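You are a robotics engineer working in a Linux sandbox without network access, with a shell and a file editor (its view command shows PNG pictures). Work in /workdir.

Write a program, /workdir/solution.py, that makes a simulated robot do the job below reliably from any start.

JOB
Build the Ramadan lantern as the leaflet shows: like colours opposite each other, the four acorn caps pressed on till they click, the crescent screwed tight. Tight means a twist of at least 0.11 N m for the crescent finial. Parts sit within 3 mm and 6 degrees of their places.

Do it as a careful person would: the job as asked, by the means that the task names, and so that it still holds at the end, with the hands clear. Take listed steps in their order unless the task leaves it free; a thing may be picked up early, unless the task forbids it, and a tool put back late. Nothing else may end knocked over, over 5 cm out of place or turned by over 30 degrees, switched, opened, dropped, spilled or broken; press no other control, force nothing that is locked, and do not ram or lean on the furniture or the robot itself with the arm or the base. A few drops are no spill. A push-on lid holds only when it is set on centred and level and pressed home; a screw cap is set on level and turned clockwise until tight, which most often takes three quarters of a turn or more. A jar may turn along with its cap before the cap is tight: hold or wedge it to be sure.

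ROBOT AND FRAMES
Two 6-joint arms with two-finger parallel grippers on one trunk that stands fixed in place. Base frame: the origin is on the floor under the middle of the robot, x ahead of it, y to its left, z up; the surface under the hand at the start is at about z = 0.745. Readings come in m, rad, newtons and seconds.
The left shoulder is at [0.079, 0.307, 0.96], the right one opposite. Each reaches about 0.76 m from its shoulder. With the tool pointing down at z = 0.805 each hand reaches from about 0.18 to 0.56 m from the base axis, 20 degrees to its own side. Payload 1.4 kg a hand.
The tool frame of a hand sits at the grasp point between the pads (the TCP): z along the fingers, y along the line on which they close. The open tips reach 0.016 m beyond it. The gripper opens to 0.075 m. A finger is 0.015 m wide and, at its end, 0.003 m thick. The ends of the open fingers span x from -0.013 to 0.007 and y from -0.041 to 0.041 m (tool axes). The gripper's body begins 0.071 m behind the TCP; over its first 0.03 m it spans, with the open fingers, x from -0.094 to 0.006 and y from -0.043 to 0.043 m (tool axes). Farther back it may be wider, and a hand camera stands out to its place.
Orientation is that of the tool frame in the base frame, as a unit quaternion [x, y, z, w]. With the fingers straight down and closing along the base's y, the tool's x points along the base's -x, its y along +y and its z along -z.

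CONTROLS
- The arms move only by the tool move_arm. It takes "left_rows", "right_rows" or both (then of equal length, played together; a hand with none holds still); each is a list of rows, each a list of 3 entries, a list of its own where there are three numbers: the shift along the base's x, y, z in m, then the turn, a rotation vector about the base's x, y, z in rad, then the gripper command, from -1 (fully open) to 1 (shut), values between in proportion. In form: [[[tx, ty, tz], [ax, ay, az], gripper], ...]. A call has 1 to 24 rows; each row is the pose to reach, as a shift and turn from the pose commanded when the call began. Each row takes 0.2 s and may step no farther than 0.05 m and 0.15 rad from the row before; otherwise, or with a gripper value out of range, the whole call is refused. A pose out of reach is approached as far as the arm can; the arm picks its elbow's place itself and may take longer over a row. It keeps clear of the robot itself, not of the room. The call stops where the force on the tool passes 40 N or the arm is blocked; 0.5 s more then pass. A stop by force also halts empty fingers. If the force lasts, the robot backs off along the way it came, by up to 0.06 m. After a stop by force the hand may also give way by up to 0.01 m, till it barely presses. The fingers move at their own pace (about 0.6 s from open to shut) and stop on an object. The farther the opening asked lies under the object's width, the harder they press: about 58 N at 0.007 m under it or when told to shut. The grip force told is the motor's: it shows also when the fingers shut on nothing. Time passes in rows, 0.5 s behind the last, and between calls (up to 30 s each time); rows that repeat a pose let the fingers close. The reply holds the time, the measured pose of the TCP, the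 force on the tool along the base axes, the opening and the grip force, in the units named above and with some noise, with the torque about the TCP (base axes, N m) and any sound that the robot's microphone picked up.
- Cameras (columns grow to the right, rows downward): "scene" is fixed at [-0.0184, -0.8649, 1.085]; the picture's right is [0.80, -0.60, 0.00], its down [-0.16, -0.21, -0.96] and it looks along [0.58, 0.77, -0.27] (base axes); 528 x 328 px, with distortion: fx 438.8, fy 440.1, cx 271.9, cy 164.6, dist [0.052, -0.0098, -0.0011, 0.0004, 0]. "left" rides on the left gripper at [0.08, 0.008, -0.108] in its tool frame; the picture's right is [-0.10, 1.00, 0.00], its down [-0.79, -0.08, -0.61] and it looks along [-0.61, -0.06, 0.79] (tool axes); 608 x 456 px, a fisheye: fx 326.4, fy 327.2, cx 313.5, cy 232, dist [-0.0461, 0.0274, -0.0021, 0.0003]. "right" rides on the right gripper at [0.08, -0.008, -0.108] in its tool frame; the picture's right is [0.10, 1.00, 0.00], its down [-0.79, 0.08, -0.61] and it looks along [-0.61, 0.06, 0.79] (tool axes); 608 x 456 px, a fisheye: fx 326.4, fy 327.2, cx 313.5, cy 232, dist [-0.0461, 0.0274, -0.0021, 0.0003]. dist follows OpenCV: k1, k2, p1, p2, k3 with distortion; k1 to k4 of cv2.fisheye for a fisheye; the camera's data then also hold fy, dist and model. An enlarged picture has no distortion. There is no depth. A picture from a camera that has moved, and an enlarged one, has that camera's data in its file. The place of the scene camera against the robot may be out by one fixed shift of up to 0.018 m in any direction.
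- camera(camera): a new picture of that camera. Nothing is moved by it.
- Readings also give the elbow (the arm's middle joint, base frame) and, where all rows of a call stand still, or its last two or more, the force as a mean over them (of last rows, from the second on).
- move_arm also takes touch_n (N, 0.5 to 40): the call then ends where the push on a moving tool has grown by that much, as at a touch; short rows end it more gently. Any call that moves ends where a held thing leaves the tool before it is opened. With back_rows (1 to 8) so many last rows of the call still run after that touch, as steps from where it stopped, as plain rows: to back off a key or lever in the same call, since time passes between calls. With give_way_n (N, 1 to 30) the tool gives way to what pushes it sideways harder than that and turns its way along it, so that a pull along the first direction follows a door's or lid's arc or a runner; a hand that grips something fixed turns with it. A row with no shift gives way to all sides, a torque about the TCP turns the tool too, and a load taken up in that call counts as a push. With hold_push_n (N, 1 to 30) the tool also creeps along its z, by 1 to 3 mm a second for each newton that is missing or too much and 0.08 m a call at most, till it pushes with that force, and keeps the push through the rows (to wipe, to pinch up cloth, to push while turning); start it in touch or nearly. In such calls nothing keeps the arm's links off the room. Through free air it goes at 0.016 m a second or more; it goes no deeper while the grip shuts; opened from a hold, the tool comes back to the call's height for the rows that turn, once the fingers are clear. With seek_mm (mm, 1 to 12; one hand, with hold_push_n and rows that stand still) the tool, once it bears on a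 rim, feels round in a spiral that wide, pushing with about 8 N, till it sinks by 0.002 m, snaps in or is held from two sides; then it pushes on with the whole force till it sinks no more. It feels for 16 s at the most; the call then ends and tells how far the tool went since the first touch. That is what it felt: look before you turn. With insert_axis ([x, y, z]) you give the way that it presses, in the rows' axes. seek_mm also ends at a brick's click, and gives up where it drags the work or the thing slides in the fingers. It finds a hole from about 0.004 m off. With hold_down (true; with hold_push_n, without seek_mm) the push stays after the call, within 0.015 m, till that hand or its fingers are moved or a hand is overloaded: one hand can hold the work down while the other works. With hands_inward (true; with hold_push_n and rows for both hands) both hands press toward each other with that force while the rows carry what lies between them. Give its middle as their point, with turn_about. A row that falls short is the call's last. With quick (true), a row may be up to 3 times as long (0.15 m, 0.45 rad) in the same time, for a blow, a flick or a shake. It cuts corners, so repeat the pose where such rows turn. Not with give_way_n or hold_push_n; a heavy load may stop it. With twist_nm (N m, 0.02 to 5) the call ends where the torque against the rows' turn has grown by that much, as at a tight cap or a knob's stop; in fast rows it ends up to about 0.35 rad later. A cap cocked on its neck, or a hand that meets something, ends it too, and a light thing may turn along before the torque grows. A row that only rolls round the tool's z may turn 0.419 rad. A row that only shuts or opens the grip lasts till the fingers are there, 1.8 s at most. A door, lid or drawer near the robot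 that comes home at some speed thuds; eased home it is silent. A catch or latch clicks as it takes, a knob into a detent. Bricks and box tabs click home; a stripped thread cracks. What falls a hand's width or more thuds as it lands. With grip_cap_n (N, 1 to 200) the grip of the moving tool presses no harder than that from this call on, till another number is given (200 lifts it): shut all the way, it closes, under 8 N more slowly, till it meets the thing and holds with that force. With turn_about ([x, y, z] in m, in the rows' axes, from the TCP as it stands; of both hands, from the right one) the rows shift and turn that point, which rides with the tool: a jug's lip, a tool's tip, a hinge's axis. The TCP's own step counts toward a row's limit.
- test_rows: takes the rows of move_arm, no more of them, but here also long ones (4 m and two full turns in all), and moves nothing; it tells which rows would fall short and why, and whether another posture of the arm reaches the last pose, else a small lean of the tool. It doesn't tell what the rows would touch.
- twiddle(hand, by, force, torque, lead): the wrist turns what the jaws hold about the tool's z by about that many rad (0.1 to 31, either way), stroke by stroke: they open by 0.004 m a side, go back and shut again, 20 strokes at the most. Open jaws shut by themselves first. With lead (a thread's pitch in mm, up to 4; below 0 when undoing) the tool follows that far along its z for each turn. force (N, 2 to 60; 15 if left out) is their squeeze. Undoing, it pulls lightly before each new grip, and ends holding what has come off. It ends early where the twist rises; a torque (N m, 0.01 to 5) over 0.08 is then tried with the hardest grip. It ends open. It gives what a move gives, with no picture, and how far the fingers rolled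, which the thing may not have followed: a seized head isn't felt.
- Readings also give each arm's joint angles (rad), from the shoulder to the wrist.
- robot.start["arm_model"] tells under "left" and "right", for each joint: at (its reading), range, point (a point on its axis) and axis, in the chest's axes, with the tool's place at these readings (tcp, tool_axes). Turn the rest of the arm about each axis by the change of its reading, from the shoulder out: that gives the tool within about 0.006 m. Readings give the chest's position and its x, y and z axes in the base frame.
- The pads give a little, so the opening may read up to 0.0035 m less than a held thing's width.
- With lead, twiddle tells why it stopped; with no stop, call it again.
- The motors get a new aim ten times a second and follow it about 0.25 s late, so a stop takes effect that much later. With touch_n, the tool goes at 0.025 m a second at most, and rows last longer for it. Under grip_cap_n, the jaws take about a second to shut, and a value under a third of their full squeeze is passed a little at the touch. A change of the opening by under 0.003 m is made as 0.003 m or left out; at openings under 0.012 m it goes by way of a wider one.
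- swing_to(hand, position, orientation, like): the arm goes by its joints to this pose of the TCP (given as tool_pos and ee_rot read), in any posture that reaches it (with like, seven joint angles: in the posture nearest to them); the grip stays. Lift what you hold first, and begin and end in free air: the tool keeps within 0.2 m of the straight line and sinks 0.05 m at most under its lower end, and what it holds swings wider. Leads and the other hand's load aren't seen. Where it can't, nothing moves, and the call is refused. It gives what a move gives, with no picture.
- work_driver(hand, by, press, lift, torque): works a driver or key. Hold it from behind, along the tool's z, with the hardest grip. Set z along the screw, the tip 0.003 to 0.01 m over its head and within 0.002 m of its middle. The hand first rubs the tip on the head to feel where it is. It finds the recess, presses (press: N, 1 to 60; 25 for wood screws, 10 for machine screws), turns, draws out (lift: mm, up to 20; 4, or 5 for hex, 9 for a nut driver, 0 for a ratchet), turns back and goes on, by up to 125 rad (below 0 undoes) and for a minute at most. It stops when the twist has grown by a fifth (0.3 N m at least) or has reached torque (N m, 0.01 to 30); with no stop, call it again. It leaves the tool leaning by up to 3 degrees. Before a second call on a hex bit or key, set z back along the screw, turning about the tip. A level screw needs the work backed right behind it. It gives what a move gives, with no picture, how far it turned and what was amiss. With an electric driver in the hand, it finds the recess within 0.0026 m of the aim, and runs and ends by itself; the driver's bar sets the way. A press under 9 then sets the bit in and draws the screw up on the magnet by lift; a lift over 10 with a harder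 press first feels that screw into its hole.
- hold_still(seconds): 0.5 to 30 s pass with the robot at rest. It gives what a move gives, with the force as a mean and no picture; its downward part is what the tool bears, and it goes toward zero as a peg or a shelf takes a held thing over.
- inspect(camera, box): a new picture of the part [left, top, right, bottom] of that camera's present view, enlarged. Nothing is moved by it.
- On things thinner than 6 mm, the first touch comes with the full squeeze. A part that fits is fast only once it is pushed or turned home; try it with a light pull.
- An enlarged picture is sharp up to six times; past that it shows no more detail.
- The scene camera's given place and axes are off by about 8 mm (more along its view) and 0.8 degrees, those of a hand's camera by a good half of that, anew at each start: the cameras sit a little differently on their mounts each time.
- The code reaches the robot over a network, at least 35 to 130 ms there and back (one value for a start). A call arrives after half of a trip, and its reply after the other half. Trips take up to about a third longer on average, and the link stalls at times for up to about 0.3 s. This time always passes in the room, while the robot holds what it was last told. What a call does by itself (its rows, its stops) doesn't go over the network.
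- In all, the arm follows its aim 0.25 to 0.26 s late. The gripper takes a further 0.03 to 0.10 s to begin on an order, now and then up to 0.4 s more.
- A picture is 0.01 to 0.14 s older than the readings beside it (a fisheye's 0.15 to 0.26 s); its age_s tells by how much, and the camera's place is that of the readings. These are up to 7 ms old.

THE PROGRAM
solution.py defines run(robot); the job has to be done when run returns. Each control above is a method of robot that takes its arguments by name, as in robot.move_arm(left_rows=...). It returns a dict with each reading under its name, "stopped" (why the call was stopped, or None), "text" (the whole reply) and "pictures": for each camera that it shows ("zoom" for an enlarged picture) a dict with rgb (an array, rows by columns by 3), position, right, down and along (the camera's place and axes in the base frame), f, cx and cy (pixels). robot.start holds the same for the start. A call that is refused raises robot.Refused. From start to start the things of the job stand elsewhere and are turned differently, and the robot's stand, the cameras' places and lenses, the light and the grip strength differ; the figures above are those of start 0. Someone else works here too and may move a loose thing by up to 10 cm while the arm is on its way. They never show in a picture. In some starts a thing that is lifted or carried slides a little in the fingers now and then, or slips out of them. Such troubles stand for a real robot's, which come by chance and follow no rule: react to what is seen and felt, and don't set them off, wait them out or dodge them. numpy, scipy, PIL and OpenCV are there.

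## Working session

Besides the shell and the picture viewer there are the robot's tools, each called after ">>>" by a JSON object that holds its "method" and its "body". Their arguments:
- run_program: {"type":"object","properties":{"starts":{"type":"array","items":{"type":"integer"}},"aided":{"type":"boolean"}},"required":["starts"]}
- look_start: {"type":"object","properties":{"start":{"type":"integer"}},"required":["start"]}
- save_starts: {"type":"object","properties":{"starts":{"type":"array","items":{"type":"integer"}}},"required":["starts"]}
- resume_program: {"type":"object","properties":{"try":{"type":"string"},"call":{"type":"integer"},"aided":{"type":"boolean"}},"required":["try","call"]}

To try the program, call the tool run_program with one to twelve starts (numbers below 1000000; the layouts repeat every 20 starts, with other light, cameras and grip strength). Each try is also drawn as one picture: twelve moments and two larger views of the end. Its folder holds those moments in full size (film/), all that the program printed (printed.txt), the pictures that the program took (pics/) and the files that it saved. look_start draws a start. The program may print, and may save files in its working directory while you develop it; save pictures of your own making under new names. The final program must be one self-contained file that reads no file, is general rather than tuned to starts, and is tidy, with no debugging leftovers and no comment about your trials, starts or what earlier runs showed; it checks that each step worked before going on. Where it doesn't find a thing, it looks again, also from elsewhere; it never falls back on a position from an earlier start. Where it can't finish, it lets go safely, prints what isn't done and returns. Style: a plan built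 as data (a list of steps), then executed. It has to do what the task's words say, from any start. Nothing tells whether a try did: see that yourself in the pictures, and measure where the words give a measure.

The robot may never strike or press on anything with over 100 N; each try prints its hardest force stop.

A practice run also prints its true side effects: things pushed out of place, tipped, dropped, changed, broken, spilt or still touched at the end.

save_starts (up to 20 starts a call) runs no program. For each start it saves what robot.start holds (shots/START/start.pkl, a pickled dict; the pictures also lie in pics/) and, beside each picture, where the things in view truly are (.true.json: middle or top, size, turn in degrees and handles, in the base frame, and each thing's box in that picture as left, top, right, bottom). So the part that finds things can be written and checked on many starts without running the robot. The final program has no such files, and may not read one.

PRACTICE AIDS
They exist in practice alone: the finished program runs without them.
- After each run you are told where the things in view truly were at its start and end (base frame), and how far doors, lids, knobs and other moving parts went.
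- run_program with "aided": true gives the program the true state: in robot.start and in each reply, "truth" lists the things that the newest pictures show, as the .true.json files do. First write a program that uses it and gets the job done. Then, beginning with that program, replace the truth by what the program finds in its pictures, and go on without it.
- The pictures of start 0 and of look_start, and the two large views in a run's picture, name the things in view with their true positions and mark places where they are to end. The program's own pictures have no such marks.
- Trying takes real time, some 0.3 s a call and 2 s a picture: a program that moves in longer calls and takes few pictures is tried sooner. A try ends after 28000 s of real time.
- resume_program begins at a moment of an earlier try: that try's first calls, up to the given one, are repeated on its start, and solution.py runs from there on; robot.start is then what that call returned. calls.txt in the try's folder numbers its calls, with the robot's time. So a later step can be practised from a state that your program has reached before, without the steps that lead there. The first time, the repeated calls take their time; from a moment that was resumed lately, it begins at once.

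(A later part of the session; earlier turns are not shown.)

>>> {"method": "run_program", "body": {"starts": [0,11]}}

```text
start 0: the program crashed; ended at 301 s after 149 calls; force stops 0; side effects: fanous cup is still touched; picture: runs/017_start0/film.png
truly, at the start (base frame, m): brass lantern base middle [0.446, -0.078, 0.805], turned -113.0 degrees; grooved pillar middle [0.349, 0.107, 0.797], turned -90.0 degrees; grooved pillar middle [0.413, 0.107, 0.797], turned -90.0 degrees; grooved pillar middle [0.477, 0.107, 0.797], turned -90.0 degrees; grooved pillar middle [0.541, 0.107, 0.797], turned -90.0 degrees; red glass pane middle [0.385, 0.307, 0.794], turned -90.0 degrees; green glass pane middle [0.385, 0.202, 0.794], turned -90.0 degrees; green glass pane middle [0.505, 0.307, 0.794], turned -90.0 degrees; red glass pane middle [0.505, 0.202, 0.794], turned -90.0 degrees; candle holder middle [0.436, -0.394, 0.759], turned 167.0 degrees; battery candle middle [0.374, -0.35, 0.781], turned 69.0 degrees; lantern top plate middle [0.487, -0.303, 0.758], turned -90.0 degrees; lantern dome middle [0.541, -0.486, 0.786], turned -128.0 degrees; acorn cap middle [0.313, -0.367, 0.757], turned 33.0 degrees; acorn cap middle [0.354, -0.397, 0.757], turned 136.0 degrees; acorn cap middle [0.611, -0.35, 0.752], turned 13.0 degrees
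truly, at the end (base frame, m): brass lantern base middle [0.361, -0.007, 0.805], turned -84.0 degrees; grooved pillar middle [0.349, 0.107, 0.797], turned -90.0 degrees; grooved pillar middle [0.413, 0.107, 0.797], turned -90.0 degrees; grooved pillar middle [0.477, 0.107, 0.797], turned -90.0 degrees; grooved pillar middle [0.541, 0.107, 0.797], turned -90.0 degrees; red glass pane middle [0.385, 0.307, 0.794], turned -90.0 degrees; green glass pane middle [0.385, 0.202, 0.794], turned -90.0 degrees; green glass pane middle [0.505, 0.307, 0.794], turned -90.0 degrees; red glass pane middle [0.505, 0.202, 0.794], turned -90.0 degrees; candle holder middle [0.43, -0.394, 0.795], turned 167.0 degrees; battery candle middle [0.374, -0.35, 0.781], turned 69.0 degrees; lantern top plate middle [0.487, -0.303, 0.758], turned -90.0 degrees; lantern dome middle [0.541, -0.486, 0.786], turned -128.0 degrees; acorn cap middle [0.313, -0.367, 0.757], turned 33.0 degrees; acorn cap middle [0.354, -0.397, 0.757], turned 136.0 degrees; acorn cap middle [0.611, -0.35, 0.752], turned 13.0 degrees
Traceback (most recent call last):
  File "solution.py", line 3, in run
    def run(robot): dev_run(robot,until=5)
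                    ~~~~~~~^^^^^^^^^^^^^^^
  File "/workdir/dev/harness.py", line 94, in dev_run
    if strict: step.action(b,step)
               ~~~~~~~~~~~^^^^^^^^
  File "/workdir/dev/core.py", line 1787, in insert
    tool = self.line_up(step, lifts(step.clear * MM), step.kind.alike(step.seat))
  File "/workdir/dev/core.py", line 1773, in line_up
    self.fetch(step.kind, poses, moves)
    ~~~~~~~~~~^^^^^^^^^^^^^^^^^^^^^^^^^
  File "/workdir/dev/core.py", line 1684, in fetch
    return self.pick(thing, fit, take)
           ~~~~~~~~~^^^^^^^^^^^^^^^^^^
  File "/workdir/dev/harness.py", line 60, in g
    log(' >',name,fmt(s,*a,**k));return f(s,*a,**k)
                                        ~^^^^^^^^^^
  File "/workdir/dev/core.py", line 1586, in pick
    self.check_hold(arm)
    ~~~~~~~~~~~~~~~^^^^^
  File "/workdir/dev/core.py", line 1615, in check_hold
    fit = fits[fits[1].quality > fits[0].quality + 0.06]
          ~~~~^^^^^^^^^^^^^^^^^^^^^^^^^^^^^^^^^^^^^^^^^^
TypeError: list indices must be integers or slices, not numpy.bool

start 11: the program ran to its end; ended at 153 s after 83 calls; force stops 0; side effects: none; picture: runs/017_start11/film.png
truly, at the start (base frame, m): brass lantern base middle [0.503, 0.124, 0.805], turned -68.0 degrees; grooved pillar middle [0.4, 0.305, 0.797], turned -88.0 degrees; grooved pillar middle [0.464, 0.307, 0.797], turned -88.0 degrees; grooved pillar middle [0.528, 0.308, 0.797], turned -88.0 degrees; grooved pillar middle [0.592, 0.31, 0.797], turned -88.0 degrees; red glass pane middle [0.43, 0.506, 0.794], turned -88.0 degrees; green glass pane middle [0.433, 0.401, 0.794], turned -88.0 degrees; green glass pane middle [0.55, 0.509, 0.794], turned -88.0 degrees; red glass pane middle [0.553, 0.404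, 0.794], turned -88.0 degrees; candle holder middle [0.397, -0.045, 0.759], turned 26.0 degrees; battery candle middle [0.46, -0.101, 0.781], turned 15.0 degrees; lantern top plate middle [0.559, -0.075, 0.758], turned -4.0 degrees; lantern dome middle [0.603, -0.251, 0.786], turned 30.0 degrees; acorn cap middle [0.445, -0.303, 0.757], turned 20.0 degrees; acorn cap middle [0.489, -0.24, 0.757], turned 117.0 degrees; acorn cap middle [0.398, -0.18, 0.757], turned -11.0 degrees
truly, at the end (base frame, m): brass lantern base middle [0.503, 0.124, 0.805], turned -68.0 degrees; grooved pillar middle [0.4, 0.305, 0.797], turned -88.0 degrees; grooved pillar middle [0.464, 0.307, 0.797], turned -88.0 degrees; grooved pillar middle [0.528, 0.308, 0.797], turned -88.0 degrees; grooved pillar middle [0.592, 0.31, 0.797], turned -88.0 degrees; red glass pane middle [0.43, 0.506, 0.794], turned -88.0 degrees; green glass pane middle [0.433, 0.401, 0.794], turned -88.0 degrees; green glass pane middle [0.55, 0.509, 0.794], turned -88.0 degrees; red glass pane middle [0.553, 0.404, 0.794], turned -88.0 degrees; candle holder middle [0.397, -0.045, 0.759], turned 26.0 degrees; battery candle middle [0.46, -0.101, 0.781], turned 15.0 degrees; lantern top plate middle [0.559, -0.075, 0.758], turned -4.0 degrees; lantern dome middle [0.603, -0.251, 0.786], turned 30.0 degrees; acorn cap middle [0.445, -0.303, 0.757], turned 20.0 degrees; acorn cap middle [0.489, -0.24, 0.757], turned 117.0 degrees; acorn cap middle [0.398, -0.18, 0.757], turned -11.0 degrees
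step 1 draw the base within reach : something is in the fingers' way
```

```bash
cd /workdir; cut -c1-260 runs/017_start0/log.txt; echo; cut -c1-260 runs/017_start11/log.txt
```

```text
   0.0 STEP 0 look over the table
   4.8   ! camera None {'taken': ''}
   6.5   ! camera None {'taken': ''}
  10.5   ! camera None {'taken': ''}
  13.0   ! camera None {'taken': ''}
  15.0   ! camera None {'taken': ''}
  18.3   ! camera None {'taken': ''}
  21.6   ! camera None {'taken': ''}
  23.3   ! camera None {'taken': ''}
  27.2   ! camera None {'taken': ''}
  29.8   ! camera None {'taken': ''}
  31.7   ! camera None {'taken': ''}
  35.0   ! camera None {'taken': ''}
  35.0  stock [ 0.44  -0.086] [('plate', 484, -316), ('dome', 533, -511), ('pane', 513, 225), ('pane', 517, 307), ('pane', 391, 205), ('pillar', 425, 101), ('pillar', 359, 101), ('pillar', 357, 117), ('holder', 437, -407), ('candle', 667, -227), ('cap', 363, -
  47.8   ! inspect None {'2.36 times; it has an f, cx and cy of its own': ''}
  55.0   ! inspect None {'2.14 times; it has an f, cx and cy of its own': ''}
  59.2   ! inspect None {'2.28 times; it has an f, cx and cy of its own': ''}
  62.1   ! inspect None {'2.52 times; it has an f, cx and cy of its own': ''}
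  65.6   ! inspect None {'2.30 times; it has an f, cx and cy of its own': ''}
  68.3   ! inspect None {'2.66 times; it has an f, cx and cy of its own': ''}
  70.4   ! inspect None {'2.48 times; it has an f, cx and cy of its own': ''}
  72.6   ! inspect None {'2.25 times; it has an f, cx and cy of its own': ''}
  78.0   ! inspect None {'2.89 times; it has an f, cx and cy of its own': ''}
  80.4   ! inspect None {'2.24 times; it has an f, cx and cy of its own': ''}
  83.1   ! inspect None {'2.32 times; it has an f, cx and cy of its own': ''}
  92.3   ! inspect None {'2.58 times; it has an f, cx and cy of its own': ''}
  97.6   ! inspect None {'2.58 times; it has an f, cx and cy of its own': ''}
 100.0   ! inspect None {'2.54 times; it has an f, cx and cy of its own': ''}
 103.1   ! inspect None {'2.51 times; it has an f, cx and cy of its own': ''}
 109.7   ! inspect None {'2.13 times; it has an f, cx and cy of its own': ''}
 112.5   ! inspect None {'2.45 times; it has an f, cx and cy of its own': ''}
 114.6   ! inspect None {'2.19 times; it has an f, cx and cy of its own': ''}
 116.6   ! inspect None {'2.36 times; it has an f, cx and cy of its own': ''}
 119.0   ! inspect None {'1.97 times; it has an f, cx and cy of its own': ''}
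 122.1   ! inspect None {'2.48 times; it has an f, cx and cy of its own': ''}
 122.1  stock [ 0.44  -0.086] [('plate', 464, -310), ('dome', 509, -501), ('pane', 525, 189), ('pane', 755, 455), ('pane', 399, 199), ('pane', 527, 295), ('pillar', 485, 97), ('pillar', 549, 91), ('pillar', 421, 101), ('pillar', 357, 105), ('holder', 409, -399
 122.1 STEP 1 draw the base within reach
 122.1  > drag [ 0.44  -0.086] 63 -> [ 0.35 -0.03] 90
 135.4   ! inspect None {'2.02 times; it has an f, cx and cy of its own': ''}
 135.4    fit001 sight_lantern base q0.70 n1038 s0.4 [-0.3, 0.5, 0.3, -0.1, 0.0, 0.0]
 138.9      settle      n12 off [-0.8, 0.2, -0.8, -0.1, -0.0, 0.1] z 138.4 F [-0.4, -1.1, -1.1] w 17.5
 141.5      settle      n10 off [0.4, 0.7, 0.5, 0.1, -0.1, -0.1] z 139.7 F [-1.6, -1.0, 0.1] w 17.5
 144.2      settle      n10 off [-1.5, 0.4, -0.9, -0.2, 0.2, 0.4] z 138.3 F [-6.3, -4.3, -2.2] w 17.5
 146.8      settle      n10 off [0.9, -1.1, -0.6, 0.0, 0.0, -0.1] z 138.6 F [-1.4, -0.6, 0.6] w 17.5
 151.9      reach_down  n23 off [1.6, 0.6, 3.1, 0.2, -0.6, 0.0] z 80.3 F [3.6, 2.0, 1.3] w 17.5
 153.1      set_gap     n2  off [0.4, 0.4, 2.6, 0.1, -0.3, 0.1] z 79.8 F [-0.1, 0.1, 0.7] w 4.7
 154.7      drag        n5  off [15.5, -2.3, 2.8, 0.7, -1.8, -2.6] z 80.0 F [8.6, 1.1, 2.0] w 5.1
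 156.3      drag        n5  off [11.5, 0.7, 2.2, 0.5, -2.0, -0.8] z 79.4 F [5.7, 2.0, 0.8] w 5.1
 157.9      drag        n5  off [7.5, -2.1, 1.2, -0.5, -1.7, -0.6] z 78.4 F [4.4, 0.0, 5.3] w 4.7
 159.5      drag        n5  off [21.7, -8.6, 1.9, -0.6, -3.6, -2.4] z 79.1 F [9.6, 0.5, 2.3] w 4.7
 161.1      drag        n5  off [25.8, -10.9, 1.6, -2.3, -5.7, -1.5] z 78.8 F [10.8, -1.9, 2.1] w 4.7
 162.7      drag        n5  off [23.8, -10.2, 1.8, -2.4, -5.2, -1.3] z 79.0 F [12.3, -1.4, 4.0] w 4.7
 164.9      relax       n8  off [5.4, -2.8, -0.0, -0.3, -0.9, -1.0] z 78.4 F [2.3, 0.0, 0.4] w 4.7
 165.9      set_gap     n1  off [4.6, -2.5, -0.5, -0.3, -0.8, -0.9] z 78.0 F [0.2, -1.4, 0.5] w 23.8
 169.3      withdraw    n14 off [0.0, -1.7, -3.7, -0.1, 0.3, -0.0] z 153.3 F [0.4, 0.7, -0.8] w 23.8
 170.9   ! inspect None {'1.73 times; it has an f, cx and cy of its own': ''}
 170.9    fit002 examine base q0.77 n1054 s5.0 [10.1, 22.7, 1.2, 0.2, -0.1, -3.7]
 170.9  > drag [ 0.392 -0.025] 114 -> [0.35 0.02] 90
 180.8   ! inspect None {'1.60 times; it has an f, cx and cy of its own': ''}
 180.8    fit003 sight_lantern base q0.71 n993 s0.6 [-0.8, -0.5, -0.4, 0.1, 0.1, -0.1]
 184.3      settle      n12 off [0.5, -0.1, 0.5, -0.2, -0.1, 0.3] z 139.2 F [1.5, -2.0, 0.2] w 17.9
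 189.5      reach_down  n23 off [0.9, 0.3, 1.8, -0.1, -0.1, 0.2] z 78.5 F [0.7, -1.0, 0.3] w 17.9
 190.7      set_gap     n2  off [0.3, -0.1, 1.8, -0.1, -0.1, 0.1] z 78.5 F [0.8, -0.6, 1.1] w 4.7
 192.3      drag        n5  off [7.6, -19.8, 2.0, -4.2, -1.1, -0.4] z 78.7 F [2.5, -5.0, 0.7] w 5.1
 193.9      drag        n5  off [13.5, -34.4, 3.2, -7.6, -2.6, -1.5] z 79.9 F [5.6, -7.8, 0.3] w 4.7
 195.5      drag        n5  off [5.4, -22.3, 2.4, -4.4, -1.7, -1.7] z 79.1 F [2.5, -7.3, 1.6] w 4.7
 197.1      drag        n5  off [5.2, -21.7, 2.4, -4.6, -1.7, -1.9] z 79.2 F [2.2, -6.8, -0.4] w 4.7
 199.3      relax       n8  off [2.4, -3.6, 0.5, -0.7, -0.4, -0.9] z 79.7 F [-1.8, -0.1, -1.1] w 4.7
 200.3      set_gap     n1  off [1.1, -2.2, 0.5, -0.4, -0.2, -0.7] z 79.7 F [1.4, -3.4, 0.1] w 23.8
 203.7      withdraw    n14 off [-1.8, 0.3, -4.2, 0.6, 0.2, 0.0] z 152.8 F [-1.1, 1.8, -2.4] w 23.8
 205.6   ! inspect None {'1.97 times; it has an f, cx and cy of its own': ''}
 205.6    fit004 examine base q0.72 n1074 s0.9 [3.2, 0.3, 1.3, 0.0, -0.2, 4.8]
 205.6  > drag [ 0.36  -0.008] 92 -> [0.35 0.02] 90
 210.5   ! inspect None {'1.60 times; it has an f, cx and cy of its own': ''}
 210.5    fit005 sight_lantern base q0.72 n992 s0.8 [-1.6, -0.7, -0.4, 0.1, 0.0, -0.0]
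 214.0      settle      n12 off [0.6, 0.8, -1.3, 0.0, 0.0, 0.4] z 137.4 F [-0.9, 2.1, -0.8] w 17.5
 216.6      settle      n10 off [-0.2, 1.5, -1.1, 0.1, 0.4, 0.2] z 137.6 F [-0.4, -1.5, 0.0] w 17.5
 219.2      settle      n10 off [-0.7, 0.5, -0.2, 0.1, -0.1, 0.1] z 138.5 F [-1.6, 3.1, -1.0] w 17.5
 221.8      settle      n10 off [0.4, -0.4, 0.5, 0.0, -0.3, 0.1] z 139.2 F [1.0, -2.0, -0.7] w 17.5
 227.0      reach_down  n23 off [0.3, -1.7, 0.8, -0.3, -0.2, -0.1] z 77.4 F [-0.1, 1.0, -1.2] w 17.5
 228.2      set_gap     n2  off [-0.7, -0.3, 0.8, -0.1, 0.1, 0.1] z 77.4 F [-0.4, -0.8, 0.2] w 4.7
 229.8      drag        n5  off [1.8, -14.7, 0.6, -2.3, -0.7, -1.7] z 77.3 F [2.4, -6.1, 1.2] w 5.1
 231.3      drag        n5  off [4.1, -25.8, 1.2, -5.2, -0.8, -1.4] z 77.9 F [2.9, -7.5, 0.2] w 5.1
 232.9      drag        n5  off [4.0, -23.9, 1.6, -5.3, -0.4, -1.4] z 78.3 F [4.2, -7.8, 0.0] w 4.7
 234.7      relax       n6  off [0.3, -3.9, 0.1, -0.6, -0.3, -0.7] z 78.7 F [1.7, -1.3, 0.5] w 4.7
 235.7      set_gap     n1  off [0.0, -4.9, -0.3, -0.7, -0.3, -1.0] z 78.3 F [-0.6, 1.3, 0.7] w 23.8
 239.1      withdraw    n14 off [-0.7, 0.5, -3.2, 0.1, 0.1, 0.1] z 153.7 F [-3.8, 5.1, -2.5] w 23.8
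 240.9   ! inspect None {'1.85 times; it has an f, cx and cy of its own': ''}
 240.9    fit006 examine base q0.74 n1030 s1.9 [5.5, 7.6, 0.9, 0.1, -0.0, 4.5]
 240.9  > drag [ 0.359 -0.008] 92 -> [0.35 0.02] 90
 246.3   ! inspect None {'1.60 times; it has an f, cx and cy of its own': ''}
 246.3    fit007 sight_lantern base q0.71 n991 s1.0 [-1.0, -1.1, 0.1, 0.2, -0.1, -0.1]
 249.8      settle      n12 off [1.4, 0.9, 1.4, -0.2, -0.1, 0.4] z 140.5 F [1.1, -0.6, -0.2] w 17.9
 252.4      settle      n10 off [0.5, 1.5, -1.4, 0.2, 0.1, 0.4] z 137.7 F [-3.5, 3.7, -0.9] w 17.9
 255.0      settle      n10 off [0.4, 1.9, -1.5, 0.4, 0.2, 0.2] z 137.6 F [-2.2, 2.0, -0.7] w 17.9
 257.6      settle      n10 off [-0.8, -1.0, -0.9, 0.1, 0.1, -0.2] z 138.1 F [-0.2, 1.6, 0.7] w 17.9
 262.8      reach_down  n23 off [1.0, 0.0, 1.9, -0.2, -0.2, 0.0] z 79.0 F [-0.6, 1.5, 0.5] w 17.9
 264.0      set_gap     n2  off [0.7, 0.9, 2.0, -0.1, -0.0, 0.1] z 79.1 F [-0.2, 0.3, -0.1] w 4.7
 265.6      drag        n5  off [2.7, -14.1, 1.8, -2.2, -0.8, -1.9] z 78.9 F [2.9, -7.0, 1.5] w 5.1
 267.1      drag        n5  off [4.4, -24.7, 2.8, -5.2, -1.1, -1.5] z 79.9 F [3.5, -5.8, 0.1] w 5.1
 268.7      drag        n5  off [4.6, -23.5, 3.0, -5.2, -0.7, -1.3] z 80.1 F [3.7, -8.9, -0.3] w 5.1
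 270.5      relax       n6  off [0.4, -4.0, -0.1, -0.6, -0.3, -0.9] z 80.1 F [-2.2, 1.3, 0.4] w 5.1
 271.5      set_gap     n1  off [1.2, -3.9, 0.2, -0.7, -0.3, -0.7] z 80.4 F [0.3, 0.3, 0.5] w 23.8
 274.7      withdraw    n13 off [-0.2, 1.8, -4.8, 0.6, 0.4, 0.3] z 152.2 F [-1.2, 1.2, -1.3] w 23.8
 276.9   ! inspect None {'1.80 times; it has an f, cx and cy of its own': ''}
 276.9    fit008 examine base q0.73 n1038 s1.6 [3.6, 5.6, 2.3, 0.0, -0.1, 4.2]
 276.9 STEP 2 set the candle holder into the base
 287.3   ! inspect None {'4.43 times; it has an f, cx and cy of its own': ''}
 287.3    fit009 examine holder q0.87 n159 s0.6 [0.7, -1.9, 0.8, -0.4, -0.2, -0.0]
 287.3  > pick candle holder right at [ 0.41  -0.401  0.76 ] tilt 20 head -44 cost 0.55
 290.8   ! inspect None {'4.42 times; it has an f, cx and cy of its own': ''}
 290.8    fit010 pick holder q0.87 n158 s1.1 [0.4, -0.5, 0.6, -0.4, -0.3, 0.5]
 294.3      settle      n13 off [-0.1, -0.1, -0.6, -0.1, -0.1, -0.0] z 45.0 F [1.1, -0.4, 0.8] w 52.6
 297.1      reach_down  n11 off [-0.7, -0.4, 0.4, 0.2, 0.1, -0.1] z 30.0 F [-0.8, -0.4, 0.3] w 52.6
 298.8      set_gap     n2  off [-0.7, -0.5, 0.7, 0.2, 0.1, -0.1] z 30.3 F [0.3, -0.2, 1.7] w 39.0
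 301.2      withdraw    n9  off [-6.5, 0.5, -6.7, 0.5, 1.3, -0.1] z 66.4 F [-1.6, -0.3, -2.1] w 39.0
 301.2   ! inspect None {'4.61 times; it has an f, cx and cy of its own': ''}
 301.2    fit011 check_hold holder q0.79 n147 s1.4 [0.4, -0.7, 0.3, 0.1, 0.0, -0.1]
 301.2    fit012 check_hold holder q0.79 n147 s1.0 [0.4, -0.7, 0.3, 0.2, 0.0, -0.1]

   0.0 STEP 0 look over the table
   4.7   ! camera None {'taken': ''}
   6.4   ! camera None {'taken': ''}
  10.6   ! camera None {'taken': ''}
  13.1   ! camera None {'taken': ''}
  15.0   ! camera None {'taken': ''}
  18.2   ! camera None {'taken': ''}
  21.5   ! camera None {'taken': ''}
  23.1   ! camera None {'taken': ''}
  27.0   ! camera None {'taken': ''}
  29.5   ! camera None {'taken': ''}
  31.4   ! camera None {'taken': ''}
  34.6   ! camera None {'taken': ''}
  34.6  stock [0.481 0.121] [('plate', 550, -86), ('dome', 621, -245), ('pane', 437, 491), ('pane', 423, 453), ('pane', 559, 491), ('pane', 433, 389), ('pillar', 391, 297), ('pillar', 459, 295), ('holder', 381, -53), ('candle', 793, -429), ('crescent', 538, -9
  46.4   ! inspect None {'2.82 times; it has an f, cx and cy of its own': ''}
  52.1   ! inspect None {'2.34 times; it has an f, cx and cy of its own': ''}
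  55.0   ! inspect None {'2.27 times; it has an f, cx and cy of its own': ''}
  59.6   ! inspect None {'2.59 times; it has an f, cx and cy of its own': ''}
  63.5   ! inspect None {'2.20 times; it has an f, cx and cy of its own': ''}
  66.5   ! inspect None {'2.47 times; it has an f, cx and cy of its own': ''}
  68.3   ! inspect None {'2.58 times; it has an f, cx and cy of its own': ''}
  71.3   ! inspect None {'1.99 times; it has an f, cx and cy of its own': ''}
  74.1   ! inspect None {'2.34 times; it has an f, cx and cy of its own': ''}
  76.7   ! inspect None {'2.74 times; it has an f, cx and cy of its own': ''}
  83.9   ! inspect None {'1.87 times; it has an f, cx and cy of its own': ''}
  89.5   ! inspect None {'2.11 times; it has an f, cx and cy of its own': ''}
  92.5   ! inspect None {'2.57 times; it has an f, cx and cy of its own': ''}
  96.7   ! inspect None {'2.94 times; it has an f, cx and cy of its own': ''}
  98.8   ! inspect None {'2.56 times; it has an f, cx and cy of its own': ''}
 101.6   ! inspect None {'2.96 times; it has an f, cx and cy of its own': ''}
 103.4   ! inspect None {'2.14 times; it has an f, cx and cy of its own': ''}
 105.2   ! inspect None {'2.19 times; it has an f, cx and cy of its own': ''}
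 108.4   ! inspect None {'2.71 times; it has an f, cx and cy of its own': ''}
 111.2   ! inspect None {'2.58 times; it has an f, cx and cy of its own': ''}
 114.0   ! inspect None {'2.49 times; it has an f, cx and cy of its own': ''}
 117.0   ! inspect None {'2.05 times; it has an f, cx and cy of its own': ''}
 119.2   ! inspect None {'2.04 times; it has an f, cx and cy of its own': ''}
 119.2  stock [0.481 0.121] [('plate', 554, -70), ('dome', 619, -243), ('pane', 387, 483), ('pane', 513, 407), ('pane', 391, 393), ('pane', 507, 513), ('pillar', 557, 315), ('pillar', 491, 307), ('pillar', 429, 301), ('pillar', 365, 295), ('holder', 393, -53),
 119.2 STEP 1 draw the base within reach
 119.2  > drag [0.481 0.121] 27 -> [0.34 0.07] 0
 136.2   ! inspect None {'1.69 times; it has an f, cx and cy of its own': ''}
 136.2    fit001 sight_lantern base q0.71 n985 s1.2 [0.7, 0.9, 0.1, 0.3, -0.2, 0.5]
 139.6      settle      n12 off [1.0, 1.1, 2.2, -0.1, -0.2, 0.4] z 141.2 F [1.0, -0.6, 0.3] w 18.0
 142.2      settle      n10 off [0.5, 0.7, 0.2, -0.1, -0.1, 0.2] z 139.2 F [1.0, -0.3, 1.1] w 18.0
 144.8      settle      n10 off [0.7, 1.8, -1.7, 0.1, 0.2, 0.4] z 137.3 F [1.0, -0.4, -0.2] w 18.0
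 147.3      settle      n10 off [-0.9, -0.1, -2.3, 0.1, 0.1, -0.2] z 136.7 F [0.7, -0.7, -0.3] w 18.0
 152.6      reach_down  n23 off [1.8, 1.2, 3.8, -0.1, -0.3, 0.1] z 80.8 F [3.9, -2.2, -0.3] w 18.0
 152.6 TROUBLE something is in the fingers' way
```

```bash
cd /workdir; ls; ls src 2>/dev/null; wc -l src/*.py dev/*.py
```

```text
build.py
dev
pics
runs
shots
solution.py
src
start0
00_head.py
10_kin.py
20_shapes.py
30_vision.py
40_arm.py
50_calib.py
55_survey.py
57_kinds.py
60_room.py
70_bench.py
80_hands.py
85_build.py
90_plan.py
    91 src/00_head.py
    93 src/10_kin.py
   282 src/20_shapes.py
   193 src/30_vision.py
   164 src/40_arm.py
    46 src/50_calib.py
   151 src/55_survey.py
    91 src/57_kinds.py
   131 src/60_room.py
   244 src/70_bench.py
   184 src/80_hands.py
   117 src/85_build.py
    20 src/90_plan.py
     7 dev/at.py
  1831 dev/core.py
    81 dev/dv.py
    22 dev/exp_closeups.py
     1 dev/fake.py
   100 dev/harness.py
   111 dev/lib0.py
    13 dev/mont.py
   165 dev/vis0.py
  4138 total
```

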